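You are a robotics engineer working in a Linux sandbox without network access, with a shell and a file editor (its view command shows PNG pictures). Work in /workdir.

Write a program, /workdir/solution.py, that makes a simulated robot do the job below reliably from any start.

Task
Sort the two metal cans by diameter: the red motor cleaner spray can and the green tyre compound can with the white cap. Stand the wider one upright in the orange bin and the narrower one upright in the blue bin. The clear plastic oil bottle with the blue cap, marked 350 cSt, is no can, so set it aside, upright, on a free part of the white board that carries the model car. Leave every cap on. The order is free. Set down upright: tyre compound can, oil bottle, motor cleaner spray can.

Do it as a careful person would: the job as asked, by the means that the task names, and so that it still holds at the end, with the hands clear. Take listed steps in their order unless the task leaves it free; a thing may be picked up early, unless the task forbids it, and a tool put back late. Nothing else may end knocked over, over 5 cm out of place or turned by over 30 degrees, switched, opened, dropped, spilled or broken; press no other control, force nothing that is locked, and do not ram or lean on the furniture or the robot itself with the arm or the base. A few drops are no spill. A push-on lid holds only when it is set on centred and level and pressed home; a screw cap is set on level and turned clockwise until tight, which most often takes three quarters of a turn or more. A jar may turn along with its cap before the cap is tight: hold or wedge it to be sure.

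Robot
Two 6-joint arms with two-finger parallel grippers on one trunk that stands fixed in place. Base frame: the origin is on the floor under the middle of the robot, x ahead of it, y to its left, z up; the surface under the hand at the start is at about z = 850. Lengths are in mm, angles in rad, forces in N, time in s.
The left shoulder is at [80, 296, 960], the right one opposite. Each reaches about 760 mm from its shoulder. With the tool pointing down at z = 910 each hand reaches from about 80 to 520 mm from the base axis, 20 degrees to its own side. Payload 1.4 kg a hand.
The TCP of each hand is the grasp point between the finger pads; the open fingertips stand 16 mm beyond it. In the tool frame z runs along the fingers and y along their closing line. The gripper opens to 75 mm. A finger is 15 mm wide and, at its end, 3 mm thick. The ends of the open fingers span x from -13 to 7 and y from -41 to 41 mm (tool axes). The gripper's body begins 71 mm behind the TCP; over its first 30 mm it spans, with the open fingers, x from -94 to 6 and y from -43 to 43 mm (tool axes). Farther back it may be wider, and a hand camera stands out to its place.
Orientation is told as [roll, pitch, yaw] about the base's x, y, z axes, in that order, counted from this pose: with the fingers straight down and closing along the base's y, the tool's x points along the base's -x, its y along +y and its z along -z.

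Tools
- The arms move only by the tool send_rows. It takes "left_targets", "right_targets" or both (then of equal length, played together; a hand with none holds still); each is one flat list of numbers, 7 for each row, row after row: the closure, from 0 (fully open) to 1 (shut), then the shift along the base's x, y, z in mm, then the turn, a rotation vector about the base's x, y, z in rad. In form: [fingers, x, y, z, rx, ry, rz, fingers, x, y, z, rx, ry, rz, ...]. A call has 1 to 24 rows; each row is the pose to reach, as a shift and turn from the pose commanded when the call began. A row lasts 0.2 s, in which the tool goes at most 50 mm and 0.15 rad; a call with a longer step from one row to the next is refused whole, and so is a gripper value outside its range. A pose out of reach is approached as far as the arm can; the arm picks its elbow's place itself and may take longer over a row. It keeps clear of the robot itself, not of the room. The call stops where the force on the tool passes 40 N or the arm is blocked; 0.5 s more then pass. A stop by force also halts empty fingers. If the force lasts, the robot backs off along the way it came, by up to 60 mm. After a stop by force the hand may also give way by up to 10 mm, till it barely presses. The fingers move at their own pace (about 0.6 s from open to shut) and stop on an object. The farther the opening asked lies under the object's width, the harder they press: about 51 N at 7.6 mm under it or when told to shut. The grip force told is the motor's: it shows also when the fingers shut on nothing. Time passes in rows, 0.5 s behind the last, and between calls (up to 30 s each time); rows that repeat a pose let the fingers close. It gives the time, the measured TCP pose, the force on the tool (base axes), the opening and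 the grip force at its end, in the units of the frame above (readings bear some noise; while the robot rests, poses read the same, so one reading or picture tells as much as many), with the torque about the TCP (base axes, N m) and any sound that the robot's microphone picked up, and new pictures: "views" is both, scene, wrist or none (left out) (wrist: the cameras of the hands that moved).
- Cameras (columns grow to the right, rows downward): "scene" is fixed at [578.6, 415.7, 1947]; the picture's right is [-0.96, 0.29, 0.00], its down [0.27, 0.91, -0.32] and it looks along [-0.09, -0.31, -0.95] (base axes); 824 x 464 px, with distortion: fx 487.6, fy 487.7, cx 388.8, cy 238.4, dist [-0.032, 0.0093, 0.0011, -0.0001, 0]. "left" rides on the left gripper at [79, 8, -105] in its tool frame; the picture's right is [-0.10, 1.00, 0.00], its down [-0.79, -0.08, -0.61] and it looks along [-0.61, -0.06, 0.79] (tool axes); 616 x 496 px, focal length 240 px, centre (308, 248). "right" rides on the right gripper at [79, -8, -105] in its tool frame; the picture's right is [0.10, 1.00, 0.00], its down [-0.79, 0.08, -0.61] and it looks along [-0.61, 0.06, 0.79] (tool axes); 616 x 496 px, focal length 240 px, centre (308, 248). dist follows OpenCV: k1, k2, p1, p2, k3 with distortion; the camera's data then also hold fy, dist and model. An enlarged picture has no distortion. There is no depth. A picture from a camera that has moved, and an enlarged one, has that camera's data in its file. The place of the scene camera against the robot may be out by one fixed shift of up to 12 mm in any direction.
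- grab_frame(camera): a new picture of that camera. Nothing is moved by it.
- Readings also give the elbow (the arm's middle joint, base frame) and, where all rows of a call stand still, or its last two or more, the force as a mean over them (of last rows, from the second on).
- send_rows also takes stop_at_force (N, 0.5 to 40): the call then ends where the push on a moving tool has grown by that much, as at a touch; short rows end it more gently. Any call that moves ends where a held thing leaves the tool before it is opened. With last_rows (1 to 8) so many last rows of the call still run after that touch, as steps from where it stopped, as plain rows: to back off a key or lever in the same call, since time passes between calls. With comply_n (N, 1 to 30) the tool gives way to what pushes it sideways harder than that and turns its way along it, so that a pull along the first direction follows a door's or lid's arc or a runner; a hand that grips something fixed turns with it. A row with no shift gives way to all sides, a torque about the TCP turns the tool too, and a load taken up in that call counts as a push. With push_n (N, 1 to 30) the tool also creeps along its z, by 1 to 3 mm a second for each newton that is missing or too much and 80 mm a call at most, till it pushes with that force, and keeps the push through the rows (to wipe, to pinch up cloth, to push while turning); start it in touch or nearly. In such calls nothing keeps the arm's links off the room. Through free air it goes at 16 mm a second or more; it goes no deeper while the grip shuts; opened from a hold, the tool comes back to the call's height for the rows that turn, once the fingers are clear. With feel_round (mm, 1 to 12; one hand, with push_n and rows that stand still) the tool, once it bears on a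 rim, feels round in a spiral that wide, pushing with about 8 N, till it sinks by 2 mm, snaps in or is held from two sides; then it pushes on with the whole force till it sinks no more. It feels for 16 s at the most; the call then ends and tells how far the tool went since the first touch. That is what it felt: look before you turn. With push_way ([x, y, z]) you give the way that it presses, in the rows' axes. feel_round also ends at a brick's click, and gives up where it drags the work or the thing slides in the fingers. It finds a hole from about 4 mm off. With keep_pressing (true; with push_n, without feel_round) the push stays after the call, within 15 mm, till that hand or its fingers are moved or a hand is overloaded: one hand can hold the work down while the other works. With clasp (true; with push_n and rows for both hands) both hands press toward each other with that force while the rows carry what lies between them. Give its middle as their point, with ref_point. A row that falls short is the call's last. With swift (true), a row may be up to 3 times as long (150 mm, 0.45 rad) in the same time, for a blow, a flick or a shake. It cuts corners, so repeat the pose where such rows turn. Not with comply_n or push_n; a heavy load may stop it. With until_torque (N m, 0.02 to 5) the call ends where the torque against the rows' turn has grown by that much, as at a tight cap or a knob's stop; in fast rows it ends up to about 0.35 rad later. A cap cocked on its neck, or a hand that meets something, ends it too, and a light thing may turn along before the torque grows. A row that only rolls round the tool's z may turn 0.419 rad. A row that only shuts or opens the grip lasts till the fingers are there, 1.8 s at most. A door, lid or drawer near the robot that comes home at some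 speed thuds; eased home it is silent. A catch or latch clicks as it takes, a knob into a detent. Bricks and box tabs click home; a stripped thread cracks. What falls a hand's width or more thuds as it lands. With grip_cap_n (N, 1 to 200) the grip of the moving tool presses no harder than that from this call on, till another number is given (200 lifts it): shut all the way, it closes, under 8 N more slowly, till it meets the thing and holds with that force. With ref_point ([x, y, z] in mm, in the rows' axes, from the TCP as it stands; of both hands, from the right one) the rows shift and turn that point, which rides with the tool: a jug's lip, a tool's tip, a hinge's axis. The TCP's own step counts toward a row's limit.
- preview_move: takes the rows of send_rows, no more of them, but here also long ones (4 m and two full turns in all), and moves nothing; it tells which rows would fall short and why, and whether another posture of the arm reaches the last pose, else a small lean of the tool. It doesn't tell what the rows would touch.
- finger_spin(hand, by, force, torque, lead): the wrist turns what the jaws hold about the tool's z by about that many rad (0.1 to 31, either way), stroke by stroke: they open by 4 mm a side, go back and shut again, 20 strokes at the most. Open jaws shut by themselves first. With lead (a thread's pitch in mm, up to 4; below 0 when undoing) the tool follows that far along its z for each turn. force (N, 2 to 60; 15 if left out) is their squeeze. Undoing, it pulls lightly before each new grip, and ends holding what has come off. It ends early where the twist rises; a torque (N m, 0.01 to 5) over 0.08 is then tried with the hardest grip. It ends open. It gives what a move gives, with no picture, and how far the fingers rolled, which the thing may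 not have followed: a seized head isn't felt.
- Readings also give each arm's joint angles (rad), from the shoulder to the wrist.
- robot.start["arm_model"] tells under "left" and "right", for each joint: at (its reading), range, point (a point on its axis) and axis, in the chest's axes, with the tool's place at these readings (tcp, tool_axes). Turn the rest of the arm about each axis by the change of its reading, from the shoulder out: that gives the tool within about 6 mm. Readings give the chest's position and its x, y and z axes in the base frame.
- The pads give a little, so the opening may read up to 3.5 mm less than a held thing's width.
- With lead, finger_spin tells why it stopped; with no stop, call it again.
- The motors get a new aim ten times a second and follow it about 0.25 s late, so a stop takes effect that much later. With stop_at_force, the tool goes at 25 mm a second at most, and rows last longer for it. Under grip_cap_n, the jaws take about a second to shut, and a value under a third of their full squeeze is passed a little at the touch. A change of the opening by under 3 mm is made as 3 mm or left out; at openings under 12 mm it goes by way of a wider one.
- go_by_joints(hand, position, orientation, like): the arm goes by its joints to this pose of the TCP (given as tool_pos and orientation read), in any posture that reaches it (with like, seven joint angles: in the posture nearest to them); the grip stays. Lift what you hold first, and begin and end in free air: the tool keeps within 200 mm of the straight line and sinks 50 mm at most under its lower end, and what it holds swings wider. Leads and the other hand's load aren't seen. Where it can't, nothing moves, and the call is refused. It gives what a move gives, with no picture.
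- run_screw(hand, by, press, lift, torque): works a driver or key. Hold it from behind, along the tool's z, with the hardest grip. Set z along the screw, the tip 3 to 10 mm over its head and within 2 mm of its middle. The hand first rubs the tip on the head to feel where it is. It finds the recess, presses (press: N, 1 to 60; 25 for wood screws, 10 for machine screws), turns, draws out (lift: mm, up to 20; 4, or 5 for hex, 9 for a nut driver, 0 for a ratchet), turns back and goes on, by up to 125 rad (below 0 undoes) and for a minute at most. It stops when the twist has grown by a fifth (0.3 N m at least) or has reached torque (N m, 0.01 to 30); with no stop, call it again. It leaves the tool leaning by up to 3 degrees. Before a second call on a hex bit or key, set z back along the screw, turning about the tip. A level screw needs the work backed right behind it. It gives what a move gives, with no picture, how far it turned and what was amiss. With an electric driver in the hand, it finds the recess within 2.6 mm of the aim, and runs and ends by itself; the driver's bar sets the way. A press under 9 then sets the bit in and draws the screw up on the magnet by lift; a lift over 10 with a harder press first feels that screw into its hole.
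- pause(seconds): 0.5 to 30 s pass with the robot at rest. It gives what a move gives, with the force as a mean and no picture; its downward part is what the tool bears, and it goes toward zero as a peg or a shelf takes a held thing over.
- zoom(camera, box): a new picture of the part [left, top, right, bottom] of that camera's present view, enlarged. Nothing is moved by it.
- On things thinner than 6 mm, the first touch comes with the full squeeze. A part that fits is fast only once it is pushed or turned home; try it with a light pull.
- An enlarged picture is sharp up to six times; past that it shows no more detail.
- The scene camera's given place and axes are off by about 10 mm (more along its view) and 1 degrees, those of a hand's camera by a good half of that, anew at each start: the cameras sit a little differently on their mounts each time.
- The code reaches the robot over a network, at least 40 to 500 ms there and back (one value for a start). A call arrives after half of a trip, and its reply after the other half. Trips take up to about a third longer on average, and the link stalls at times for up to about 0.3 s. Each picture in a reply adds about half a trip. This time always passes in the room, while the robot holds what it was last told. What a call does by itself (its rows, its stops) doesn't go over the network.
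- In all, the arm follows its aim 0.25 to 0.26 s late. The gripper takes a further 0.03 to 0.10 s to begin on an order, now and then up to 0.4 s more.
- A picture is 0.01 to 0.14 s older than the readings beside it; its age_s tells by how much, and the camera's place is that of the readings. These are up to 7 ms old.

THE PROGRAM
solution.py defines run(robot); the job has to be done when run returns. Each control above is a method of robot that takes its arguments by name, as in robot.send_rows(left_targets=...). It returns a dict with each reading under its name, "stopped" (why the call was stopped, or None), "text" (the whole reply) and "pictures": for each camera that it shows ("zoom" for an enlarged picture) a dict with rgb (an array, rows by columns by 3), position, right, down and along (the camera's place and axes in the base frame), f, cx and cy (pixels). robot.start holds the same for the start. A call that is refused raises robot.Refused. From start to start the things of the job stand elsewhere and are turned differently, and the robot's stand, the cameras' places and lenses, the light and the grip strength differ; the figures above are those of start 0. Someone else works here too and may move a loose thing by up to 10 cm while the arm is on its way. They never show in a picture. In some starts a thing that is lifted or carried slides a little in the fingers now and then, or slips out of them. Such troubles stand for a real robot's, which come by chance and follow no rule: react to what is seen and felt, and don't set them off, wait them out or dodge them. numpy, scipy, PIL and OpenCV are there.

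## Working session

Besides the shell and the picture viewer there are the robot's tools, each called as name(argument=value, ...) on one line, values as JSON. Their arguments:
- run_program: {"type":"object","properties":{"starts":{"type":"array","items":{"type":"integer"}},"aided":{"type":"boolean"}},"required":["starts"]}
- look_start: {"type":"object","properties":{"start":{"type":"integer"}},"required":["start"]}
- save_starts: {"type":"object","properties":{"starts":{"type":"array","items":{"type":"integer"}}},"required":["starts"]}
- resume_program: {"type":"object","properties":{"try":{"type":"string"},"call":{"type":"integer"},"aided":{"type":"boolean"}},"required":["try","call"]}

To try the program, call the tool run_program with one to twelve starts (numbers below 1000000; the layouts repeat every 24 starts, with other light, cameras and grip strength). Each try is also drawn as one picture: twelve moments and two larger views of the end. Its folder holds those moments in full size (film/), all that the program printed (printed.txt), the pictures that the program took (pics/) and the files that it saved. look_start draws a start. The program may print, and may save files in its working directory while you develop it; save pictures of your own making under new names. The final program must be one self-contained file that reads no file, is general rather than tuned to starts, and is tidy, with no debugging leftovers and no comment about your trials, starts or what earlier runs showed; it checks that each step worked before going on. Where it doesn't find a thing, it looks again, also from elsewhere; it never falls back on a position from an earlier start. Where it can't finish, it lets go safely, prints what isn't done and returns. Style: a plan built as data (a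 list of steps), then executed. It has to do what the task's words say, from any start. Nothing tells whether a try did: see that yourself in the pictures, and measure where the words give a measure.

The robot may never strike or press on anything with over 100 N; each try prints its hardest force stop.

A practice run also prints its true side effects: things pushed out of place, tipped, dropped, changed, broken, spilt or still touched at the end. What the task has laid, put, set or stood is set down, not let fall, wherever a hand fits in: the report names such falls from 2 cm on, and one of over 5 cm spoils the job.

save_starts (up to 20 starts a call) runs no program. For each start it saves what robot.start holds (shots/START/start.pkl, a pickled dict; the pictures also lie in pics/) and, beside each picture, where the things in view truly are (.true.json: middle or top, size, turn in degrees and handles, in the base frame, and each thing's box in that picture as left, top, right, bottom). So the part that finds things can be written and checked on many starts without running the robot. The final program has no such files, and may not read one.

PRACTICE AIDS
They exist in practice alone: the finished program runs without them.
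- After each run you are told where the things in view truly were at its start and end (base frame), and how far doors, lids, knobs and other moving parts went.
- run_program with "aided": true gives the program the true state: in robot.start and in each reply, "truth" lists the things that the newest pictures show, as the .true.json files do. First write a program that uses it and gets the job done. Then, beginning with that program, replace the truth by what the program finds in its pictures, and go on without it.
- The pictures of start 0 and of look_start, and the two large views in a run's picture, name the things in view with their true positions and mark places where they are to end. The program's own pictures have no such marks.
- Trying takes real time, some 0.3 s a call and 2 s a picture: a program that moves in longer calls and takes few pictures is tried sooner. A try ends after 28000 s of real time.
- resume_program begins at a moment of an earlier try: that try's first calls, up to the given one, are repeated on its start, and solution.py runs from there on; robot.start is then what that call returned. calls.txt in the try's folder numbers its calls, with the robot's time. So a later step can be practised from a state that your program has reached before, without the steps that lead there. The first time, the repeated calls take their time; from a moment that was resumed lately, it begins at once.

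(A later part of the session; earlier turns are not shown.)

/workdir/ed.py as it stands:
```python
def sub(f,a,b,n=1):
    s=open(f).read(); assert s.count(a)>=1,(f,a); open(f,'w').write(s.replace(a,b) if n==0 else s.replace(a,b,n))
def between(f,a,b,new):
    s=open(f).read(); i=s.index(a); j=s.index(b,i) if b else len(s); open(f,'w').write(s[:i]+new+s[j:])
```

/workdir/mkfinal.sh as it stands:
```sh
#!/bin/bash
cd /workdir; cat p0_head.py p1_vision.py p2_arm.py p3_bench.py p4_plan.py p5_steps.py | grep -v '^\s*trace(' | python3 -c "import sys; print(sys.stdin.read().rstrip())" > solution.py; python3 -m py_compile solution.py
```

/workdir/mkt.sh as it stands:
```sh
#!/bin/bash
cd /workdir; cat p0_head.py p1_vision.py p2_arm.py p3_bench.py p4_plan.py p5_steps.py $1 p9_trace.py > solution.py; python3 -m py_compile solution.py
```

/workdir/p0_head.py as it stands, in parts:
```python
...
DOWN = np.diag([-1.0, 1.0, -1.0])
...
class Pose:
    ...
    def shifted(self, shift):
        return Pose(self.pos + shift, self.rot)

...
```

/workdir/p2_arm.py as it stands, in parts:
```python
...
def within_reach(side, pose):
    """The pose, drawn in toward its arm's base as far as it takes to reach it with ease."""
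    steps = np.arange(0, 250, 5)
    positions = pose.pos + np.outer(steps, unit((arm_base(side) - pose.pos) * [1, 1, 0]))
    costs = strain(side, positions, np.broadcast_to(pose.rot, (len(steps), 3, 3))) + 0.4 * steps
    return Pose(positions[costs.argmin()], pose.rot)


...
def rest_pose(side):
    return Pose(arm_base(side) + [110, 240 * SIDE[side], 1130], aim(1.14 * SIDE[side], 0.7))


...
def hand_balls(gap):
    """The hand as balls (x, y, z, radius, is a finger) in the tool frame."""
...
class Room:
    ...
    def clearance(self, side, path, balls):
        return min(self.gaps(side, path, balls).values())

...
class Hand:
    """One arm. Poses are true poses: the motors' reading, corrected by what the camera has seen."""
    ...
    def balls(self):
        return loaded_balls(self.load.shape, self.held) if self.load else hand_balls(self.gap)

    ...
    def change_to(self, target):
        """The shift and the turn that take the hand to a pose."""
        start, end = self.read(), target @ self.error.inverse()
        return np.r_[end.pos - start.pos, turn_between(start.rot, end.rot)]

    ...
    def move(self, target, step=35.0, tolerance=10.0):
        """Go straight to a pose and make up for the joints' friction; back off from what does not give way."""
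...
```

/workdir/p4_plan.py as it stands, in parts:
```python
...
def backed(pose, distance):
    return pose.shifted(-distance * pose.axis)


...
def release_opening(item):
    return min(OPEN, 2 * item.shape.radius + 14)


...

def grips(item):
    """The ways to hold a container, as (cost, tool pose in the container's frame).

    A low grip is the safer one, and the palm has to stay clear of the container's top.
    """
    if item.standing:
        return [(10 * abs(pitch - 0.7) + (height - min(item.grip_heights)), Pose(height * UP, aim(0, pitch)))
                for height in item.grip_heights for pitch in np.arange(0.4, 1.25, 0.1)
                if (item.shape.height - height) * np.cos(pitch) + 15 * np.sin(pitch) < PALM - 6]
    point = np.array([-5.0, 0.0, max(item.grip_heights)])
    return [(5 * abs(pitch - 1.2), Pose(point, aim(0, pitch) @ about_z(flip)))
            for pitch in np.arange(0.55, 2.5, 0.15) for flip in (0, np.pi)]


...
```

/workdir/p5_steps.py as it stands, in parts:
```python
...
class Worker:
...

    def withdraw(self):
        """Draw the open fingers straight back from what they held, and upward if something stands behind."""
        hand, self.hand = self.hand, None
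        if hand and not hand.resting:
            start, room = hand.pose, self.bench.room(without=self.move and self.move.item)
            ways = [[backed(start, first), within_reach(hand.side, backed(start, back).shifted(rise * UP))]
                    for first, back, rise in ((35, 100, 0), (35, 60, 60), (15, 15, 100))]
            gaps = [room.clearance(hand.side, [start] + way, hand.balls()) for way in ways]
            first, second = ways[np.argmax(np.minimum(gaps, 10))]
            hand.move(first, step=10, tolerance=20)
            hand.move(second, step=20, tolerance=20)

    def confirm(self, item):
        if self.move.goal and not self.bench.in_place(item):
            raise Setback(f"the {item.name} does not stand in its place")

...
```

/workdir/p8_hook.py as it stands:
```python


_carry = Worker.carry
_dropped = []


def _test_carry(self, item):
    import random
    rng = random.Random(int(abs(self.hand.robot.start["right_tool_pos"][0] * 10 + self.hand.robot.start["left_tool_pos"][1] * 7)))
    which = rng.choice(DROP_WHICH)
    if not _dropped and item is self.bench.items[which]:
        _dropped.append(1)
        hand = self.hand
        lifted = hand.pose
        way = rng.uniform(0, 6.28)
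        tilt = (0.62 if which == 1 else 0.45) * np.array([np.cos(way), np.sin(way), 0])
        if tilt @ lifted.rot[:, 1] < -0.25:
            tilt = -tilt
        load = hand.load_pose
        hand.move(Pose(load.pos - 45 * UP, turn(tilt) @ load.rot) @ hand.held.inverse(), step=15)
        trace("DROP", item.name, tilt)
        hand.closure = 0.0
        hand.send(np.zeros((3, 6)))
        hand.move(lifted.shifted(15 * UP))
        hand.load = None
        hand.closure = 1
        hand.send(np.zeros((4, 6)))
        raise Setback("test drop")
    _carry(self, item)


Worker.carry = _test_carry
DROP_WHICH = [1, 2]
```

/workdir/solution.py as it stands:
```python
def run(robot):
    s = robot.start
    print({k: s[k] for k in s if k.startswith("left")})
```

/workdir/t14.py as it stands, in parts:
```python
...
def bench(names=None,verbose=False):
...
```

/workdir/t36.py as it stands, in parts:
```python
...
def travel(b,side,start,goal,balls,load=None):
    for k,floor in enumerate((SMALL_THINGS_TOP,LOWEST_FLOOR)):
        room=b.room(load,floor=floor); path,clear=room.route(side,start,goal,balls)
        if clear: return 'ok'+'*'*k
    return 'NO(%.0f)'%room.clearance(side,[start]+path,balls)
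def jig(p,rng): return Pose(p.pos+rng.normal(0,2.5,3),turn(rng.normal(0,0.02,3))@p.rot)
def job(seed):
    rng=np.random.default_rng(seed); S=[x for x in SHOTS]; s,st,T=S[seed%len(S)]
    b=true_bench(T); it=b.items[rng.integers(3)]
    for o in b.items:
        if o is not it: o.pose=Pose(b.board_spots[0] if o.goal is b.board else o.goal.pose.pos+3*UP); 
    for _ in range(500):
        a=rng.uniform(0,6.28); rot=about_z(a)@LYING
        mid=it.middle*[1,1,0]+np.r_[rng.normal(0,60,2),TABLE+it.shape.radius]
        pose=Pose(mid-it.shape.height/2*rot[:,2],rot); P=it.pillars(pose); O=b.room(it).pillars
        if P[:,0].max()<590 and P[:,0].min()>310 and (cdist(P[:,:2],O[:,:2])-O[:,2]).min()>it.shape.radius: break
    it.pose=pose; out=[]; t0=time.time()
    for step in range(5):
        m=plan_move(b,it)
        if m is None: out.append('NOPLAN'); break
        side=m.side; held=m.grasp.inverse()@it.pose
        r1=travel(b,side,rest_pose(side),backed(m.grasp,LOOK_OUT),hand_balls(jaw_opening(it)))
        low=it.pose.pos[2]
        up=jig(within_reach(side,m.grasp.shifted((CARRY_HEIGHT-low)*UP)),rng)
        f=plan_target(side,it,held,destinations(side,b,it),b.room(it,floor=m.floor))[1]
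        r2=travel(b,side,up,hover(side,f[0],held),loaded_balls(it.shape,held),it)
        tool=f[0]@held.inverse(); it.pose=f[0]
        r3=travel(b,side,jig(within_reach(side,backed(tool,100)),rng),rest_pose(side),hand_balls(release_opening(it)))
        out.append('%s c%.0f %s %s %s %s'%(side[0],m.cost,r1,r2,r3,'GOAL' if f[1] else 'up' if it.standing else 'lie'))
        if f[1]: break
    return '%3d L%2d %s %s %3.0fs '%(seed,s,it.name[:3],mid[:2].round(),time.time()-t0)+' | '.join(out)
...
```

```bash
cd /workdir && cat > /tmp/e1.py <<'E'
from ed import *
between('p5_steps.py','    def withdraw(self):','    def confirm(self, item):','''    def withdraw(self):
        hand, self.hand = self.hand, None
        if hand and not hand.resting:
            room = self.bench.room(without=self.move and self.move.item)
            first, second = way_out(hand.side, hand.pose, hand.balls(), room)
            hand.move(first, step=10, tolerance=20)
            hand.move(second, step=20, tolerance=20)

''')
sub('p4_plan.py','def grips(item):','''def way_out(side, start, balls, room):
    """Two poses that draw the open fingers straight back from what they held, and upward if something stands behind."""
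    ways = [[backed(start, first), within_reach(side, backed(start, back).shifted(rise * UP))]
            for first, back, rise in ((35, 100, 0), (35, 60, 60), (35, 70, 0), (15, 15, 100))]
    return max(ways, key=lambda way: min(room.clearance(side, [start] + way, balls), 10))


def grips(item):''')
sub('t36.py',"r3=travel(b,side,jig(within_reach(side,backed(tool,100)),rng),rest_pose(side),hand_balls(release_opening(it)))",
 "bl=hand_balls(release_opening(it)); tool=jig(tool,rng); w=way_out(side,tool,bl,b.room(it)); r3='w%.0f '%b.room(it,floor=m.floor).clearance(side,[tool]+w,bl)+travel(b,side,jig(w[1],rng),rest_pose(side),bl)")
E
PYTHONPATH=. python3 /tmp/e1.py; OMP_NUM_THREADS=1 OPENBLAS_NUM_THREADS=1 J=2 timeout 570 python3 t36.py 0 150 > /tmp/t36.out; wc -l /tmp/t36.out; grep -E "NO|w-" /tmp/t36.out; grep -vc GOAL /tmp/t36.out
```

```text
150 /tmp/t36.out
  5 L 5 oil [381.   2.]  10s l c378 ok ok w-0 ok lie | l c123 ok ok w24 ok up | l c17 ok ok w8 ok GOAL
  7 L 7 oil [516.  13.]  14s l c426 ok ok w1 ok lie | l c364 ok ok w-3 ok lie | l c121 ok ok w23 ok up | l c13 ok ok w8 ok GOAL
  9 L 9 mot [485.  10.]   2s r c116 ok ok w25 NO(-215) up | r c0 ok ok w25 ok GOAL
 11 L13 tyr [495. -46.]   5s l c163 ok ok w-5 ok up | r c3 ok ok w19 ok GOAL
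 13 L15 oil [ 522. -103.]  12s r c392 ok ok w4 ok lie | r c400 ok ok w-2 ok lie | r c131 ok ok w22 ok up | r c24 ok ok w6 ok GOAL
 14 L16 tyr [ 432. -455.]   3s r c136 ok ok w-2 ok up | r c7 ok ok w19 ok GOAL
 26 L 4 oil [445. 237.]  10s l c389 ok ok w3 ok lie | l c196 ok ok w10 NO(-215) up | l c14 ok ok w6 ok GOAL
 29 L 7 oil [519.  84.]  11s l c434 ok ok w-2 ok lie | l c347 ok ok w-1 ok lie | l c127 ok ok w23 ok up | l c15 ok ok w9 ok GOAL
 41 L21 mot [515.  70.]   2s r c129 ok ok w25 NO(-227) up | l c0 ok ok w25 ok GOAL
 50 L 6 oil [ 495. -183.]  11s r c347 ok ok w-2 ok lie | r c122 ok ok w25 ok up | r c22 ok ok w3 ok GOAL
 60 L18 tyr [ 516. -223.]   6s r c372 ok ok w15 ok lie | r c151 ok ok w-6 ok up | r c5 ok ok w20 ok GOAL
 72 L 6 oil [ 490. -201.]  13s r c381 ok ok w6 ok lie | r c344 ok ok w-2 ok lie | r c122 ok ok w25 ok up | r c22 ok ok w6 ok GOAL
 89 L 1 oil [581.  82.]   9s l c425 ok ok w1 ok lie | l c147 ok ok w-10 ok up | l c14 ok ok w6 ok GOAL
 91 L 3 oil [ 354. -273.]  12s r c348 ok ok w6 ok lie | r c122 ok ok w25 ok up | r c19 ok ok w-0 ok GOAL
 96 L 8 oil [ 458. -259.]   2s NOPLAN
100 L14 oil [424. 177.]   1s NOPLAN
101 L15 tyr [ 549. -177.]   4s r c159 ok ok w-3 ok up | r c3 ok ok w20 ok GOAL
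102 L16 mot [546.  -1.]   2s r c118 ok ok w25 NO(-224) up | l c1 ok ok w25 ok GOAL
114 L 4 tyr [473.  73.]   6s l c329 ok ok w8 ok lie | l c114 ok ok w23 NO(-212) up | r c3 ok ok w17 ok GOAL
119 L 9 mot [462. -30.]   2s r c123 ok ok w25 NO(-218) up | r c0 ok ok w25 ok GOAL
126 L18 tyr [ 488. -141.]   6s r c372 ok ok w7 ok lie | r c148 ok ok w-4 ok up | r c9 ok ok w14 ok GOAL
130 L22 oil [465. 220.]  11s l c404 ok ok w-5 ok lie | l c149 ok ok w5 ok up | l c17 ok ok w12 ok GOAL
140 L 8 mot [533. -35.]   2s l c125 ok ok w25 NO(-212) up | l c0 ok ok w25 ok GOAL
141 L 9 mot [481. -44.]   3s l c121 ok ok w25 NO(-65) up | r c0 ok ok w25 ok GOAL
144 L14 tyr [514.  63.]   6s l c379 ok ok w14 ok lie | r c137 ok ok w-7 ok up | l c6 ok ok w24 ok GOAL
146 L16 oil [ 428. -128.]  12s r c380 ok ok w5 ok lie | r c344 ok ok w-3 ok lie | r c126 ok ok w23 ok up | r c21 ok ok w4 ok GOAL
3
```

```bash
cd /workdir && (OMP_NUM_THREADS=1 OPENBLAS_NUM_THREADS=1 python3 t31.py > /tmp/t31.out 2>&1 &) ; ./mkt.sh p8_hook.py && echo ok
```

```text
ok
```

run_program(starts=[113,120,129,132,136,141], aided=true)

```text
start 113: the program ran to its end; ended at 428 s after 348 calls; force stops 0; side effects: none; picture: runs/032_start113/film.png
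truly, at the start (base frame, mm): tyre compound can middle [527.0, -80.0, 897.0], turned -90.0 degrees; parts bin middle [338.0, -171.0, 875.0], turned -89.0 degrees; damper oil bottle middle [530.0, 116.0, 905.0], turned -114.0 degrees; set-up board middle [808.0, 100.0, 860.0], turned -90.0 degrees; motor cleaner can middle [517.0, 254.0, 939.0], turned 78.0 degrees; parts bin middle [376.0, 320.0, 875.0], turned -27.0 degrees; spray button middle [517.0, 254.0, 1037.0], slid to -0.0 (shut 0.0, open 3.0); dauber cap middle [526.0, -80.0, 907.0], turned -90.0 degrees; spur gear middle [660.0, -254.0, 859.0], turned -90.0 degrees; dusting brush middle [638.0, -394.0, 858.0], turned -20.0 degrees; parts tray middle [660.0, -230.0, 863.0], turned -90.0 degrees; spur gear middle [660.0, -204.0, 859.0], turned -90.0 degrees; measuring cup middle [380.0, 120.0, 879.0], turned -90.0 degrees; battery pack middle [650.0, 520.0, 862.0], turned -83.0 degrees; tools drawer middle [481.0, -500.0, 652.0], slid to 0.0 (shut 0.0, open 380.0); oil bottle cap middle [530.0, 116.0, 955.0], turned -114.0 degrees
truly, at the end (base frame, mm): tyre compound can middle [340.0, -171.0, 899.0], turned -37.0 degrees; parts bin middle [338.0, -171.0, 875.0], turned -89.0 degrees; damper oil bottle middle [656.0, 202.0, 922.0], turned -153.0 degrees; set-up board middle [808.0, 100.0, 860.0], turned -90.0 degrees; motor cleaner can middle [383.0, 321.0, 943.0], turned 87.0 degrees; parts bin middle [379.0, 320.0, 875.0], turned -27.0 degrees; spray button middle [383.0, 321.0, 1041.0], slid to -0.0 (shut 0.0, open 3.0); dauber cap middle [340.0, -171.0, 909.0], turned -37.0 degrees
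truly, parts that move: spray button slides from 0 (shut) to 3 (open) mm: -0 at the start, -0 to -0 on the way, -0 at the end; tools drawer slides from 0 (shut) to 380 (open) mm: 0 at the start, 0 to 0 on the way, 0 at the end; wheel hub turns from 0 (shut) to 360 (open) degrees: 0 at the start, 0 to 0 on the way, 0 at the end; pinion gear turns from 0 (shut) to 360 (open) degrees: -0 at the start, -0 to -0 on the way, -0 at the end; rear axle turns from 0 (shut) to 360 (open) degrees: 0 at the start, 0 to 0 on the way, 0 at the end
Setback: test drop.
Done: the tyre compound can (52 mm across) stands in its place, the blue bin.
Done: the motor cleaner spray can (66 mm across) stands in its place, the orange bin.
Done: the oil bottle (38 mm across) stands in its place, the white board.

start 120: the program ran to its end; ended at 577 s after 350 calls; force stops 0; side effects: measuring cup was pushed out of place; picture: runs/032_start120/film.png
truly, at the start (base frame, mm): tyre compound can middle [527.0, -30.0, 897.0], turned -90.0 degrees; parts bin middle [376.0, -71.0, 875.0], turned 170.0 degrees; damper oil bottle middle [482.0, 118.0, 905.0], turned -22.0 degrees; set-up board middle [808.0, 150.0, 860.0], turned -90.0 degrees; motor cleaner can middle [436.0, 276.0, 939.0], turned 75.0 degrees; parts bin middle [412.0, 442.0, 875.0], turned 19.0 degrees; measuring cup middle [380.0, 170.0, 879.0], turned -90.0 degrees; oil bottle cap middle [482.0, 118.0, 955.0], turned -22.0 degrees; dusting brush middle [638.0, -344.0, 858.0], turned -20.0 degrees; spur gear middle [660.0, -204.0, 859.0], turned -90.0 degrees; tools drawer middle [481.0, -450.0, 652.0], slid to 0.0 (shut 0.0, open 380.0); parts tray middle [660.0, -180.0, 863.0], turned -90.0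 degrees; spur gear middle [660.0, -154.0, 859.0], turned -90.0 degrees; dauber cap middle [526.0, -30.0, 907.0], turned -90.0 degrees; rear axle middle [649.0, 142.0, 904.0], turned to 0.0 degrees (shut 0.0, open 360.0); sponge middle [750.0, -450.0, 869.0]
truly, at the end (base frame, mm): tyre compound can middle [380.0, -74.0, 899.0], turned -78.0 degrees; parts bin middle [378.0, -74.0, 875.0], turned 170.0 degrees; damper oil bottle middle [661.0, 253.0, 922.0], turned -32.0 degrees; set-up board middle [808.0, 150.0, 860.0], turned -90.0 degrees; motor cleaner can middle [377.0, 184.0, 939.0], turned -149.0 degrees; parts bin middle [412.0, 442.0, 875.0], turned 19.0 degrees; spray button middle [377.0, 184.0, 1037.0], slid to -0.0 (shut 0.0, open 3.0); measuring cup middle [367.0, 72.0, 879.0], turned -34.0 degrees; dauber cap middle [380.0, -74.0, 909.0], turned -78.0 degrees; oil bottle cap middle [661.0, 253.0, 972.0], turned -32.0 degrees; rear axle middle [649.0, 142.0, 904.0], turned to 0.0 degrees (shut 0.0, open 360.0); wheel hub middle [649.0, 104.0, 904.0], turned to 0.0 degrees (shut 0.0, open 360.0); pinion gear middle [671.0, 117.0, 907.0], turned to -0.0 degrees (shut 0.0, open 360.0)
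truly, parts that move: tools drawer slides from 0 (shut) to 380 (open) mm: 0 at the start, 0 to 0 on the way, 0 at the end; rear axle turns from 0 (shut) to 360 (open) degrees: 0 at the start, 0 to 0 on the way, 0 at the end; tyres drawer slides from 0 (shut) to 380 (open) mm: 0 at the start, 0 to 0 on the way, 0 at the end; spray button slides from 0 (shut) to 3 (open) mm: -0 at the start, -0 to -0 on the way, -0 at the end; wheel hub turns from 0 (shut) to 360 (open) degrees: 0 at the start, 0 to 0 on the way, 0 at the end; pinion gear turns from 0 (shut) to 360 (open) degrees: -0 at the start, -0 to -0 on the way, -0 at the end
Setback: test drop.
Setback: the left hand fell 335 mm short.
Setback: the left hand fell 335 mm short.
Setback: the left hand fell 335 mm short.
Setback: the left hand fell 335 mm short.
Setback: the left hand fell 335 mm short.
Setback: the left hand fell 335 mm short.
Setback: the left hand fell 335 mm short.
Setback: the left hand fell 335 mm short.
Setback: the left hand fell 334 mm short.
Setback: the left hand fell 334 mm short.
Setback: the left hand fell 334 mm short.
Setback: the left hand fell 334 mm short.
Setback: the left hand fell 334 mm short.
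Setback: the left hand fell 334 mm short.
Setback: the left hand fell 334 mm short.
Setback: the left hand fell 334 mm short.
Setback: the left hand fell 334 mm short.
Setback: the left hand fell 334 mm short.
Setback: the left hand fell 334 mm short.
Setback: the left hand fell 334 mm short.
Setback: the left hand fell 334 mm short.
Setback: the left hand fell 334 mm short.
Setback: the left hand fell 334 mm short.
Setback: the left hand fell 334 mm short.
Setback: the left hand fell 334 mm short.
Setback: the left hand fell 334 mm short.
Setback: the left hand fell 334 mm short.
Setback: the left hand fell 334 mm short.
Setback: the left hand fell 334 mm short.
Setback: the left hand fell 334 mm short.
Setback: the left hand fell 334 mm short.
Setback: the left hand fell 334 mm short.
Setback: the left hand fell 334 mm short.
Setback: the left hand fell 334 mm short.
Setback: the left hand fell 334 mm short.
Setback: the left hand fell 334 mm short.
Setback: the left hand fell 334 mm short.
Setback: the left hand fell 334 mm short.
Setback: the left hand fell 334 mm short.
Done: the tyre compound can (52 mm across) stands in its place, the blue bin.
NOT done: the motor cleaner spray can does not stand in its place.
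Done: the oil bottle (37 mm across) stands in its place, the white board.

start 129: the program ran to its end; ended at 419 s after 292 calls; force stops 0; side effects: none; picture: runs/032_start129/film.png
truly, at the start (base frame, mm): tyre compound can middle [527.0, -280.0, 897.0], turned -90.0 degrees; parts bin middle [370.0, -381.0, 875.0], turned -129.0 degrees; damper oil bottle middle [456.0, -164.0, 905.0], turned -28.0 degrees; set-up board middle [808.0, -100.0, 860.0], turned -90.0 degrees; motor cleaner can middle [512.0, -16.0, 939.0], turned -44.0 degrees; parts bin middle [356.0, 131.0, 875.0], turned -111.0 degrees; battery pack middle [650.0, 320.0, 862.0], turned -83.0 degrees; lap timer reset key middle [658.0, 477.0, 866.0], slid to -0.0 (shut 0.0, open 1.0); battery pack middle [718.0, 275.0, 862.0], turned -86.0 degrees; lap timer start key middle [658.0, 503.0, 866.0], slid to -0.0 (shut 0.0, open 1.0); pocket lap timer middle [670.0, 490.0, 859.0], turned -90.0 degrees; tools drawer middle [481.0, -700.0, 652.0], slid to 0.0 (shut 0.0, open 380.0); cleaning swab middle [715.0, 152.0, 855.0], turned -22.0 degrees; spray button middle [512.0, -16.0, 1037.0], slid to -0.0 (shut 0.0, open 3.0); measuring cup middle [380.0, -80.0, 879.0], turned -90.0 degrees; battery pack middle [785.0, 270.0, 862.0], turned -93.0 degrees
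truly, at the end (base frame, mm): tyre compound can middle [375.0, -377.0, 899.0], turned -43.0 degrees; parts bin middle [372.0, -381.0, 875.0], turned -129.0 degrees; damper oil bottle middle [654.0, -194.0, 922.0], turned -7.0 degrees; set-up board middle [808.0, -100.0, 860.0], turned -90.0 degrees; motor cleaner can middle [363.0, 129.0, 943.0], turned -47.0 degrees; parts bin middle [362.0, 127.0, 875.0], turned -111.0 degrees; dauber cap middle [375.0, -377.0, 909.0], turned -43.0 degrees
truly, parts that move: lap timer reset key slides from 0 (shut) to 1 (open) mm: -0 at the start, -0 to -0 on the way, -0 at the end; lap timer start key slides from 0 (shut) to 1 (open) mm: -0 at the start, -0 to -0 on the way, -0 at the end; tools drawer slides from 0 (shut) to 380 (open) mm: 0 at the start, 0 to 0 on the way, 0 at the end; spray button slides from 0 (shut) to 3 (open) mm: -0 at the start, -0 to -0 on the way, -0 at the end; wheel hub turns from 0 (shut) to 360 (open) degrees: 0 at the start, 0 to 0 on the way, 0 at the end; rear axle turns from 0 (shut) to 360 (open) degrees: 0 at the start, 0 to 0 on the way, 0 at the end; pinion gear turns from 0 (shut) to 360 (open) degrees: -0 at the start, -0 to -0 on the way, -0 at the end
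Setback: the motor cleaner spray can is not where it was.
Setback: test drop.
Done: the tyre compound can (53 mm across) stands in its place, the blue bin.
Done: the motor cleaner spray can (67 mm across) stands in its place, the orange bin.
Done: the oil bottle (37 mm across) stands in its place, the white board.

start 132: the program ran to its end; ended at 604 s after 516 calls; force stops 0; side effects: oil tipped; picture: runs/032_start132/film.png
truly, at the start (base frame, mm): tyre compound can middle [527.0, 20.0, 897.0], turned -90.0 degrees; parts bin middle [390.0, -107.0, 875.0], turned -140.0 degrees; damper oil bottle middle [391.0, 156.0, 905.0], turned -113.0 degrees; set-up board middle [808.0, 200.0, 860.0], turned -90.0 degrees; motor cleaner can middle [519.0, 275.0, 941.0], turned 98.0 degrees; parts bin middle [400.0, 450.0, 875.0], turned 167.0 degrees; measuring cup middle [380.0, 220.0, 879.0], turned -90.0 degrees; oil bottle cap middle [391.0, 156.0, 955.0], turned -113.0 degrees; dusting brush middle [638.0, -294.0, 858.0], turned -20.0 degrees; spray button middle [514.0, 275.0, 1038.0], slid to -0.0 (shut 0.0, open 3.0); tools drawer middle [481.0, -400.0, 652.0], slid to 0.0 (shut 0.0, open 380.0); spur gear middle [660.0, -154.0, 859.0], turned -90.0 degrees; parts tray middle [660.0, -130.0, 863.0], turned -90.0 degrees; spur gear middle [660.0, -104.0, 859.0], turned -90.0 degrees; dauber cap middle [526.0, 20.0, 907.0], turned -90.0 degrees; rear axle middle [649.0, 192.0, 904.0], turned to 0.0 degrees (shut 0.0, open 360.0)
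truly, at the end (base frame, mm): tyre compound can middle [398.0, -103.0, 899.0], turned -96.0 degrees; parts bin middle [394.0, -105.0, 875.0], turned -140.0 degrees; damper oil bottle middle [337.0, 201.0, 869.0], turned -129.0 degrees; set-up board middle [808.0, 200.0, 860.0], turned -90.0 degrees; motor cleaner can middle [407.0, 453.0, 943.0], turned 120.0 degrees; parts bin middle [404.0, 452.0, 875.0], turned 167.0 degrees; spray button middle [407.0, 453.0, 1041.0], slid to -0.0 (shut 0.0, open 3.0); oil bottle cap middle [297.0, 232.0, 868.0], turned -129.0 degrees
truly, parts that move: spray button slides from 0 (shut) to 3 (open) mm: -0 at the start, -0 to -0 on the way, -0 at the end; tools drawer slides from 0 (shut) to 380 (open) mm: 0 at the start, 0 to 0 on the way, 0 at the end; rear axle turns from 0 (shut) to 360 (open) degrees: 0 at the start, 0 to 0 on the way, 0 at the end; tyres drawer slides from 0 (shut) to 380 (open) mm: 0 at the start, 0 to 0 on the way, 0 at the end; wheel hub turns from 0 (shut) to 360 (open) degrees: 0 at the start, 0 to 0 on the way, 0 at the end; pinion gear turns from 0 (shut) to 360 (open) degrees: -0 at the start, -0 to -0 on the way, -0 at the end
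Setback: the tyre compound can slipped out of the hand.
Setback: test drop.
Setback: there is no clear way to take the oil bottle.
Setback: there is no clear way to take the oil bottle.
Setback: the right hand fell 61 mm short.
Setback: the right hand fell 98 mm short.
Setback: the right hand fell 63 mm short.
Setback: the right hand fell 100 mm short.
Setback: the left hand fell 154 mm short.
Setback: the right hand fell 66 mm short.
Setback: the right hand fell 98 mm short.
Setback: the left hand fell 153 mm short.
Setback: the left hand fell 179 mm short.
Done: the tyre compound can (54 mm across) stands in its place, the blue bin.
Done: the motor cleaner spray can (67 mm across) stands in its place, the orange bin.
NOT done: the oil bottle does not stand in its place.

start 136: the program ran to its end; ended at 308 s after 233 calls; force stops 0; side effects: none; picture: runs/032_start136/film.png
truly, at the start (base frame, mm): tyre compound can middle [527.0, -280.0, 897.0], turned -90.0 degrees; parts bin middle [344.0, -276.0, 875.0], turned -49.0 degrees; damper oil bottle middle [413.0, -142.0, 905.0], turned 2.0 degrees; set-up board middle [808.0, -100.0, 860.0], turned -90.0 degrees; motor cleaner can middle [494.0, 2.0, 939.0], turned -169.0 degrees; parts bin middle [380.0, 142.0, 875.0], turned 154.0 degrees; lap timer start key middle [658.0, 503.0, 866.0], slid to -0.0 (shut 0.0, open 1.0); pocket lap timer middle [670.0, 490.0, 859.0], turned -90.0 degrees; tools drawer middle [481.0, -700.0, 652.0], slid to 0.0 (shut 0.0, open 380.0); spray button middle [494.0, 2.0, 1037.0], slid to -0.0 (shut 0.0, open 3.0); cleaning swab middle [715.0, 152.0, 855.0], turned -22.0 degrees; dusting brush middle [638.0, -594.0, 858.0], turned -20.0 degrees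; measuring cup middle [380.0, -80.0, 879.0], turned -90.0 degrees; dauber cap middle [526.0, -280.0, 907.0], turned -90.0 degrees; spur gear middle [660.0, -454.0, 859.0], turned -90.0 degrees; parts tray middle [660.0, -430.0, 863.0], turned -90.0 degrees
truly, at the end (base frame, mm): tyre compound can middle [350.0, -277.0, 899.0], turned -129.0 degrees; parts bin middle [346.0, -276.0, 875.0], turned -49.0 degrees; damper oil bottle middle [645.0, -199.0, 922.0], turned -31.0 degrees; set-up board middle [808.0, -100.0, 860.0], turned -90.0 degrees; motor cleaner can middle [392.0, 135.0, 943.0], turned -158.0 degrees; parts bin middle [388.0, 137.0, 875.0], turned 153.0 degrees; dauber cap middle [350.0, -277.0, 909.0], turned -129.0 degrees
truly, parts that move: lap timer start key slides from 0 (shut) to 1 (open) mm: -0 at the start, -0 to -0 on the way, -0 at the end; tools drawer slides from 0 (shut) to 380 (open) mm: 0 at the start, 0 to 0 on the way, 0 at the end; spray button slides from 0 (shut) to 3 (open) mm: -0 at the start, -0 to -0 on the way, -0 at the end; wheel hub turns from 0 (shut) to 360 (open) degrees: 0 at the start, 0 to 0 on the way, 0 at the end; rear axle turns from 0 (shut) to 360 (open) degrees: 0 at the start, 0 to 0 on the way, 0 at the end; pinion gear turns from 0 (shut) to 360 (open) degrees: -0 at the start, -0 to -0 on the way, -0 at the end
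Setback: test drop.
Done: the tyre compound can (54 mm across) stands in its place, the blue bin.
Done: the motor cleaner spray can (67 mm across) stands in its place, the orange bin.
Done: the oil bottle (39 mm across) stands in its place, the white board.

start 141: the program ran to its end; ended at 368 s after 301 calls; force stops 0; side effects: none; picture: runs/032_start141/film.png
truly, at the start (base frame, mm): tyre compound can middle [527.0, -280.0, 897.0], turned -90.0 degrees; parts bin middle [409.0, -250.0, 875.0], turned 93.0 degrees; damper oil bottle middle [451.0, -107.0, 905.0], turned -41.0 degrees; set-up board middle [808.0, -100.0, 860.0], turned -90.0 degrees; motor cleaner can middle [515.0, 40.0, 939.0], turned -90.0 degrees; parts bin middle [380.0, 156.0, 875.0], turned 154.0 degrees; battery pack middle [650.0, 320.0, 862.0], turned -83.0 degrees; spray button middle [515.0, 40.0, 1037.0], slid to -0.0 (shut 0.0, open 3.0); tools drawer middle [481.0, -700.0, 652.0], slid to 0.0 (shut 0.0, open 380.0); pocket lap timer middle [670.0, 490.0, 859.0], turned -90.0 degrees; cleaning swab middle [715.0, 152.0, 855.0], turned -22.0 degrees; dusting brush middle [638.0, -594.0, 858.0], turned -20.0 degrees; dauber cap middle [526.0, -280.0, 907.0], turned -90.0 degrees; measuring cup middle [380.0, -80.0, 879.0], turned -90.0 degrees; spur gear middle [660.0, -454.0, 859.0], turned -90.0 degrees; parts tray middle [660.0, -430.0, 863.0], turned -90.0 degrees
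truly, at the end (base frame, mm): tyre compound can middle [411.0, -248.0, 899.0], turned -7.0 degrees; parts bin middle [409.0, -250.0, 875.0], turned 93.0 degrees; damper oil bottle middle [658.0, -204.0, 922.0], turned -32.0 degrees; set-up board middle [808.0, -100.0, 860.0], turned -90.0 degrees; motor cleaner can middle [388.0, 154.0, 943.0], turned -83.0 degrees; parts bin middle [384.0, 154.0, 875.0], turned 155.0 degrees; dauber cap middle [411.0, -248.0, 909.0], turned -7.0 degrees; spray button middle [388.0, 154.0, 1041.0], slid to -0.0 (shut 0.0, open 3.0)
truly, parts that move: spray button slides from 0 (shut) to 3 (open) mm: -0 at the start, -0 to -0 on the way, -0 at the end; tools drawer slides from 0 (shut) to 380 (open) mm: 0 at the start, 0 to 0 on the way, 0 at the end; wheel hub turns from 0 (shut) to 360 (open) degrees: 0 at the start, 0 to 0 on the way, 0 at the end; rear axle turns from 0 (shut) to 360 (open) degrees: 0 at the start, 0 to 0 on the way, 0 at the end; pinion gear turns from 0 (shut) to 360 (open) degrees: -0 at the start, -0 to -0 on the way, -0 at the end
Setback: the tyre compound can slipped out of the hand.
Setback: test drop.
Done: the tyre compound can (52 mm across) stands in its place, the blue bin.
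Done: the motor cleaner spray can (67 mm across) stands in its place, the orange bin.
Done: the oil bottle (39 mm across) stands in its place, the white board.
```

```bash
cd /workdir && f=runs/032_start120/trace.txt; n=$(grep -n "335 mm short" $f | head -1 | cut -d: -f1); grep -E "^(DROP|move|truth.*measuring)" $f | cut -c1-200; sed -n "$((n-36)),$((n+8))p" $f | grep -v "^inspect" | cut -c1-200
```

```text
truth ('tyre comp', [527.0, -30.0, 897.0], -90.0, 4) ('bin-71', [376.0, -71.0, 875.0], 170.0, 0) ('damper oi', [482.0, 118.0, 905.0], -22.0, 0) ('set-up bo', [808.0, 150.0, 860.0], -90.0, 0) ('motor c
move left pitch 0.65 grasp [523.2 -32.3 886.1] swing 0.07 target [371.3 -73.2 852.5] cost 6.5 blue bin 880.0
move left pitch 0.7 grasp [431.8 273.8 972. ] swing 0.07 target [407.7 439.6 852.7] cost 0.4 orange bin 880.0
DROP motor cleaner spray can [ 0.57 -0.24  0.  ]
truth ('motor cle', [357.0, 205.0, 883.0], 130.0, 90) ('measuring', [367.0, 72.0, 879.0], -34.0, 0)
move left pitch 0.7 grasp [478.  116.  894.1] swing 0.42 target [638.4 250.  866.8] cost 21.3 white board 880.0
move left pitch 0.42 grasp [326.2 181.4 887.9] swing 1.12 target [350.  195.7 850. ] cost 110.4 None 855.0
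load 44 motor clea slid [-0.3 -0.1  0.3] [-0.   0.   0.4] score 0.91
hold 47.29
step carry motor cleaner spray can
route [ 336.  187. 1001.] [ 347.  195. 1059.] 
truth ('motor cle', [344.0, 217.0, 979.0], 172.0, 56)
send l 402.8 [ 336.7  190.4 1005.3] F [5.1, -2.6, -1.3] gap 65.5 50.6 
truth ('motor cle', [356.0, 193.0, 1006.0], -146.0, 2)
send l 407.7 [ 347.3  196.4 1044. ] F [3.2, -0.1, -1.9] gap 65.5 50.5 
short 0 15.48 1.91 [  0.13   1.07 -15.44]
truth ('motor cle', [360.0, 189.0, 1021.0], -148.0, 4)
send l 409.3 [ 348.7  194.9 1058. ] F [1.6, -1.0, -0.8] gap 65.5 50.7 
truth ('motor cle', [357.0, 189.0, 979.0], -148.0, 4)
send l 411.2 [ 345.   195.7 1016.1] F [1.2, -2.0, -0.4] gap 65.5 50.6 
load 45 motor clea slid [ 0.5 -1.  -0.6] [ 0.4 -0.1  0. ] score 0.76
miss 45 [-2.06 -2.1  -0.98]
step set_down motor cleaner spray can
truth ('motor cle', [362.0, 190.0, 942.0], -149.0, 7)
send l 419.0 [349.1 196.7 978.2] F [-0.3, -0.4, 1.6] gap 65.5 50.5 
load 46 motor clea slid [-0.  -0.5 -0. ] [-0.   0.1 -0. ] score 0.76
touch 20 37.9 [ 6.78 -2.75  6.32]
send l 425.2 [351.1 196.2 978. ] F [-0.9, -0.7, 2.4] gap 65.5 50.9 
load 47 motor clea slid [ 0.2  0.5 -0.1] [0.1 0.  0. ] score 0.75
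touch 8 0.22 [12.34 -3.57  6.28]
truth ('motor cle', [377.0, 184.0, 939.0], -149.0, 0)
send l 430.2 [353.8 195.4 984.1] F [0.4, 0.5, 0.0] gap 75.0 0.0 
step withdraw
send l 432.2 [ 327.5  207.9 1004.1] F [2.0, -0.7, 2.3] gap 75.0 0.0 
send l 434.2 [ 265.7  233.1 1006.6] F [1.8, -1.4, -2.5] gap 75.0 0.0 
step retire
route [ 170.  540. 1130.] 
send l 435.6 [ 262.4  240.7 1011.2] F [-1.1, -3.1, -5.1] gap 75.0 0.1 
short 0 335.02 4.28 [  92.37 -299.3  -118.83]
send l 436.9 [ 262.6  240.5 1012.2] F [-0.2, -1.2, -2.4] gap 75.0 0.1 
short 1 334.9 1.86 [  92.56 -299.51 -117.84]
send l 438.1 [ 262.6  240.6 1012.3] F [-0.7, -1.2, -2.1] gap 75.0 0.0 
short 2 334.78 1.62 [  92.56 -299.41 -117.74]
SETBACK the left hand fell 335 mm short
step put_back
step withdraw
step retire
route [ 170.  540. 1130.] 
send l 439.3 [ 262.6  240.6 1012.4] F [-0.5, -1.2, -2.5] gap 75.0 0.2 
short 0 334.73 1.81 [  92.57 -299.4  -117.64]
send l 440.5 [ 262.6  240.6 1012.5] F [-1.3, -1.1, -1.9] gap 75.0 0.1 
short 1 334.7 1.29 [  92.56 -299.4  -117.54]
```

```bash
cd /workdir && f=runs/032_start132/trace.txt; n=$(grep -n "^DROP" $f | head -1 | cut -d: -f1); tail -n +$n $f | grep -E "^(DROP|SETBACK|move|route|truth|short 2|step (grasp|lift|carry|set_down))" | cut -c1-200 | head -70; cat /tmp/t31.out
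```

```text
DROP oil bottle [-0.14 -0.43  0.  ]
truth ('damper oi', [337.0, 201.0, 869.0], -129.0, 90)
SETBACK test drop
route [ 170.  540. 1130.] 
SETBACK there is no clear way to take the oil bottle
SETBACK there is no clear way to take the oil bottle
move right pitch 0.93 grasp [331.2 198.7 892.9] swing -0.82 target [350.  108.7 850. ] cost 147.0 None 855.0
route [ 201. -183. 1053.] [230. 173. 971.] 
short 2 24.61 6.05 [ -0.97 -23.62   6.86]
step grasp oil bottle
short 2 61.4 2.14 [-32.6  -38.56  34.94]
SETBACK the right hand fell 61 mm short
short 2 32.68 -0.22 [ 24.33   6.73 -20.76]
short 2 97.61 1.02 [ 73.8   18.79 -61.06]
SETBACK the right hand fell 98 mm short
route [ 200. -198. 1055.] [ 170. -540. 1130.] 
move right pitch 0.93 grasp [331.2 198.7 892.7] swing -0.82 target [350.  108.7 850. ] cost 155.2 None 855.0
route [ 201. -184. 1049.] [230. 173. 971.] 
short 2 30.98 3.8 [ -1.66 -30.31   6.19]
step grasp oil bottle
short 2 63.16 1.63 [-35.46 -38.96  34.83]
SETBACK the right hand fell 63 mm short
short 2 34.99 0.14 [ 26.26   7.31 -21.94]
short 2 100.01 -0.3 [ 75.2   20.98 -62.5 ]
SETBACK the right hand fell 100 mm short
route [ 200. -199. 1054.] [ 170. -540. 1130.] 
move left pitch 1.3 grasp [330.7 197.8 891.1] swing 0.62 target [350.  108.7 850. ] cost 159.8 None 855.0
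route [ 255.  378. 1028.] [209. 166. 925.] 
short 2 154.16 1.51 [ 28.83 136.68  65.21]
SETBACK the left hand fell 154 mm short
short 2 24.36 2.43 [ 13.02  13.4  -15.63]
route [ 212.  279. 1033.] [ 212.  279. 1045.] [ 170.  540. 1130.] 
move right pitch 0.93 grasp [331.2 198.7 893. ] swing -0.82 target [350.  108.7 850. ] cost 163.0 None 855.0
route [ 201. -185. 1050.] [230. 173. 971.] 
short 2 33.52 3.44 [ -1.8  -31.99   9.87]
step grasp oil bottle
short 2 66.25 1.87 [-36.32 -40.66  37.65]
SETBACK the right hand fell 66 mm short
short 2 32.64 0.56 [ 23.48   7.29 -21.48]
short 2 97.56 -0.4 [ 72.33  20.91 -62.05]
SETBACK the right hand fell 98 mm short
route [ 198. -199. 1056.] [ 170. -540. 1130.] 
move left pitch 1.3 grasp [330.7 197.7 891.3] swing 0.62 target [350.  108.7 850. ] cost 167.6 None 855.0
route [ 256.  378. 1027.] [209. 166. 925.] 
short 2 153.24 1.91 [ 30.37 134.56  66.73]
SETBACK the left hand fell 153 mm short
short 2 26.76 1.85 [ 12.95  14.9  -18.07]
route [ 214.  279. 1032.] [ 214.  279. 1044.] [ 170.  540. 1130.] 
move left pitch 1.09 grasp [331.2 198.7 892.8] swing 0.32 target [350.  108.7 850. ] cost 168.9 None 855.0
route [216. 204. 953.] 
short 2 178.55 1.68 [-21.54 155.1   85.78]
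SETBACK the left hand fell 179 mm short
route [ 170.  540. 1130.] 
 0 15s tyr l h38 s0.7 c 6 [25 25 25 25 20 ] | mot l h122 s0.7 c 0 [25 25 25 25 25 ] | oil l h44 s0.7 c15 [25 24 24 25  8 ]
 1 11s mot l h122 s0.7 c 0 [25 25 25 25 25 ] | oil l h44 s0.7 c16 [25 21 21 25  8 ] | tyr r h38 s0.6 c 4 [25 24 24 25 21 ]
 2 12s tyr r h38 s0.6 c 8 [25 25 25 25 22 ] | mot l h122 s0.7 c 1 [25 24*24*25 25 ] | oil l h44 s0.7 c18 [25 22 22 25  8 ]
 3 13s tyr r h38 s0.7 c 4 [25 25 25 25 21 ] | mot r h122 s0.7 c 0 [25 25 25 25 25 ] | oil r h44 s0.7 c23 [25 22 22 25  4 ]
 4 35s tyr r h38 s0.7 c 9 [25 25 25 25 20 ] | mot l h122 s0.7 c 0 [25 25 25 25 25 ] | oil l h44 s0.7 c18 [25 25 25 25  8 ]
 5 29s tyr r h38 s0.6 c 5 [25 25 25 25 22 ] | mot l h122 s0.7 c 1 [25 25 25 25 25 ] | oil l h44 s0.8 c17 [25 12 12 25  9 ]
 6 41s tyr r h38 s0.7 c 9 [25 19 19 25 22 ] | mot l h122 s0.7 c 0 [25 25 25 25 25 ] | oil r h44 s0.8 c22 [25 15 15 22  5 ]
 7 23s mot l h124 s0.8 c 0 [25 25 25 25 25 ] | oil l h44 s0.7 c16 [25 25 25 25  8 ] | tyr r h38 s0.7 c 5 [25 21 21 25 23 ]
 8 14s tyr r h38 s0.6 c 8 [25 23 23 25 21 ] | mot l h122 s0.7 c 0 [25 25 25 25 25 ] | oil r h44 s0.7 c25 [25 23 23 25  4 ]
 9 18s tyr r h38 s0.7 c 7 [25 25 25 25 23 ] | mot r h122 s0.7 c 0 [25 25 25 25 25 ] | oil r h44 s0.7 c21 [25 25 25 25  4 ]
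12 24s tyr r h38 s0.7 c10 [25 13 13 25 23 ] | mot l h124 s0.8 c 0 [25 25 25 25 25 ] | oil l h44 s0.7 c19 [25 25 25 25  8 ]
13 24s tyr r h38 s0.7 c 3 [25 25 25 25 23 ] | mot l h122 s0.7 c 1 [25 25 25 25 25 ] | oil l h44 s0.7 c17 [25 25 25 24* 8 ]
14 37s mot l h122 s0.7 c 1 [25 25 25 25 25 ] | oil l h44 s0.7 c18 [25 25 25 25  8 ] | tyr l h38 s0.7 c 6 [25 19 19 25 22 ]
15 18s mot r h122 s0.7 c 1 [25 25 25 25 25 ] | oil r h44 s0.7 c44 [25  9  9 24*-0 ] | tyr r h38 s0.7 c 4 [25 25 25 25 22 ]
16 30s tyr r h38 s0.6 c 7 [25 20 20 25 21 ] | mot l h122 s0.7 c 0 [25 25 25 25 25 ] | oil r h44 s0.8 c27 [25 16 16 22  5 ]
17 25s tyr r h38 s0.6 c 8 [25 19 19 25 23 ] | mot l h122 s0.7 c 1 [25 25 25 25 25 ] | oil l h44 s0.8 c16 [24*25 25 25  9 ]
18 19s tyr r h38 s0.6 c 5 [25 22 22 25 22 ] | mot l h122 s0.7 c 0 [25 25 25 25 25 ] | oil r h44 s0.8 c21 [25 14 14 22  5 ]
19 22s tyr r h38 s0.7 c 7 [25 16 16 25 20 ] | mot l h122 s0.7 c 1 [25 25 25 25 25 ] | oil l h44 s0.7 c14 [25 25 25 25  8 ]
20 26s tyr r h38 s0.6 c 6 [25 25 25 25 23 ] | mot l h124 s0.8 c 1 [25 25 25 25 25 ] | oil l h44 s0.8 c15 [25 23 23 25  9 ]
21 21s tyr r h38 s0.6 c 9 [25 22 22 25 21 ] | mot l h122 s0.7 c 1 [25 25 25 25 25 ] | oil r h44 s0.7 c23 [25 21 21 25  4 ]
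22 19s mot l h122 s0.7 c 3 [25 24*24*25 25 ] | oil l h44 s0.7 c21 [25 25 25 25  8 ] | tyr r h38 s0.6 c 4 [25 19 19 25 25 ]
23 20s mot l h122 s0.7 c 0 [25 25 25 25 25 ] | oil l h44 s0.8 c20 [24*17 17 25  9 ] | tyr r h38 s0.6 c 4 [25 25 25 25 20 ]
```

```bash
cd /workdir && grep -n " 434.2 s\| 435.6 s" runs/032_start120/calls.txt; cat p0_head.py p1_vision.py p2_arm.py > solution.py; cat >> solution.py <<'E'

trace = lambda *a: None
def run(robot):
    s = dict(robot.start)
    print({k: s[k] for k in s if k.startswith("left")})
    h = Hand(robot, "left", s)
    c = h.change_to(rest_pose("left"))
    r = robot.preview_move(left_targets=[float(v) for k in np.linspace(0.1, 1, 10) for v in (0, *(k * c))])
    print({k: v for k, v in r.items() if k != "pictures"})
    p = rest_pose("left")
    try:
        r = robot.go_by_joints(hand="left", position=p.pos.tolist(), orientation=Rotation.from_matrix(p.rot @ DOWN).as_euler("xyz").tolist())
        print(r["text"])
    except robot.Refused as e:
        print("refused", e)
E
```

```text
233:233 434.2 s send_rows
234:234 435.6 s send_rows
```

resume_program(try="032_start120", call=234, aided=true)

```text
start 120: the program ran to its end; ended at 438 s after 2 calls; force stops 0; side effects: measuring cup was pushed out of place; picture: runs/033_start120/film.png
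truly, at the start (base frame, mm): tyre compound can middle [527.0, -30.0, 897.0], turned -90.0 degrees; parts bin middle [376.0, -71.0, 875.0], turned 170.0 degrees; damper oil bottle middle [482.0, 118.0, 905.0], turned -22.0 degrees; set-up board middle [808.0, 150.0, 860.0], turned -90.0 degrees; motor cleaner can middle [436.0, 276.0, 939.0], turned 75.0 degrees; parts bin middle [412.0, 442.0, 875.0], turned 19.0 degrees; measuring cup middle [380.0, 170.0, 879.0], turned -90.0 degrees; oil bottle cap middle [482.0, 118.0, 955.0], turned -22.0 degrees; dusting brush middle [638.0, -344.0, 858.0], turned -20.0 degrees; spur gear middle [660.0, -204.0, 859.0], turned -90.0 degrees; tools drawer middle [481.0, -450.0, 652.0], slid to 0.0 (shut 0.0, open 380.0); parts tray middle [660.0, -180.0, 863.0], turned -90.0 degrees; spur gear middle [660.0, -154.0, 859.0], turned -90.0 degrees; dauber cap middle [526.0, -30.0, 907.0], turned -90.0 degrees; rear axle middle [649.0, 142.0, 904.0], turned to 0.0 degrees (shut 0.0, open 360.0); sponge middle [750.0, -450.0, 869.0]
truly, at the end (base frame, mm): tyre compound can middle [380.0, -74.0, 899.0], turned -78.0 degrees; parts bin middle [378.0, -74.0, 875.0], turned 170.0 degrees; damper oil bottle middle [661.0, 253.0, 922.0], turned -32.0 degrees; set-up board middle [808.0, 150.0, 860.0], turned -90.0 degrees; motor cleaner can middle [377.0, 184.0, 939.0], turned -149.0 degrees; parts bin middle [412.0, 442.0, 875.0], turned 19.0 degrees
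truly, parts that move: tools drawer slides from 0 (shut) to 380 (open) mm: 0 at the start, 0 to 0 on the way, 0 at the end; rear axle turns from 0 (shut) to 360 (open) degrees: 0 at the start, 0 to 0 on the way, 0 at the end; tyres drawer slides from 0 (shut) to 380 (open) mm: 0 at the start, 0 to 0 on the way, 0 at the end
 arm would meet the robot's body; short by 34.0 mm and 0.175 rad; another posture of the arm reaches the last pose)", 'left hand would fall short': "row 1, 2, 3, 4, 5, 6, 7, 8, 9, 10 (row 1: the arm would meet the robot's body; short by 34.0 mm and 0.175 rad; another posture of the arm reaches the last pose)", 'truth': [{'name': 'tyre compound can', 'centre': [380.0, -74.0, 899.0], 'size': [52.0, 52.0, 90.0], 'yaw': -78.0, 'tilt': 0, 'foot_top_z': [854.0, 944.0]}, {'name': 'parts bin', 'centre': [378.0, -74.0, 875.0], 'size': [95.0, 150.0, 50.0], 'yaw': 170.0, 'tilt': 0, 'foot_top_z': [850.0, 900.0]}, {'name': 'damper oil bottle', 'centre': [661.0, 253.0, 922.0], 'size': [37.0, 37.0, 110.0], 'yaw': -32.0, 'tilt': 0, 'foot_top_z': [867.0, 977.0]}, {'name': 'set-up board', 'centre': [808.0, 150.0, 860.0], 'size': [295.0, 419.0, 14.0], 'yaw': -90.0, 'tilt': 0, 'foot_top_z': [853.0, 867.0]}, {'name': 'motor cleaner can', 'centre': [377.0, 184.0, 939.0], 'size': [66.0, 66.0, 178.0], 'yaw': -149.0, 'tilt': 0, 'foot_top_z': [850.0, 1028.0]}, {'name': 'parts bin', 'centre': [412.0, 442.0, 875.0], 'size': [95.0, 150.0, 50.0], 'yaw': 19.0, 'tilt': 0, 'foot_top_z': [850.0, 900.0]}, {'name': 'measuring cup', 'centre': [367.0, 72.0, 879.0], 'size': [48.0, 47.0, 58.0], 'yaw': -34.0, 'tilt': 0, 'foot_top_z': [850.0, 908.0]}, {'name': 'dauber cap', 'centre': [380.0, -74.0, 909.0], 'size': [35.0, 35.0, 76.0], 'yaw': -78.0, 'tilt': 0, 'foot_top_z': [872.0, 947.0]}, {'name':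 'oil bottle cap', 'centre': [661.0, 253.0, 972.0], 'size': [26.0, 26.0, 16.0], 'yaw': -32.0, 'tilt': 0, 'foot_top_z': [964.0, 980.0]}, {'name': 'rear axle', 'centre': [649.0, 142.0, 904.0], 'moves': 'turns', 'axis': [0.0, -1.0, 0.0], 'pivot': [649.0, 196.0, 904.0], 'now': 0.0, 'shut_open': [0.0, 360.0]}]}
time: 438.2
left_tool_pos: [170.0, 539.4, 1129.4]
left_orientation: [0.004, -0.705, 1.131]
left_force: [0.0, -3.4, -7.1]
left_wrist_torque: [0.11, 0.0, 0.03]
left_finger_gap: 75.0
left_gripper_force: 0.0
left_joint angles: [-1.141, -0.358, 0.0, 1.611, 1.185, 1.567, -0.007]
left_elbow: [30.1, 234.1, 1207.0]
right_tool_pos: [169.5, -539.4, 1131.4]
right_orientation: [0.002, -0.71, -1.143]
right_force: [0.7, -0.3, 1.0]
right_wrist_torque: [0.02, 0.04, -0.02]
right_finger_gap: 75.0
right_gripper_force: 0.1
right_joint angles: [-1.141, -0.36, 0.0, 1.606, 1.187, 1.571, 0.002]
right_elbow: [30.0, -234.1, 1207.0]
chest position: [0.1, -0.0, 959.8]
chest axes: [[1.0, 0.0, 0.0], [0.0, 1.0, 0.0], [0.0, 0.0, 1.0]]
```

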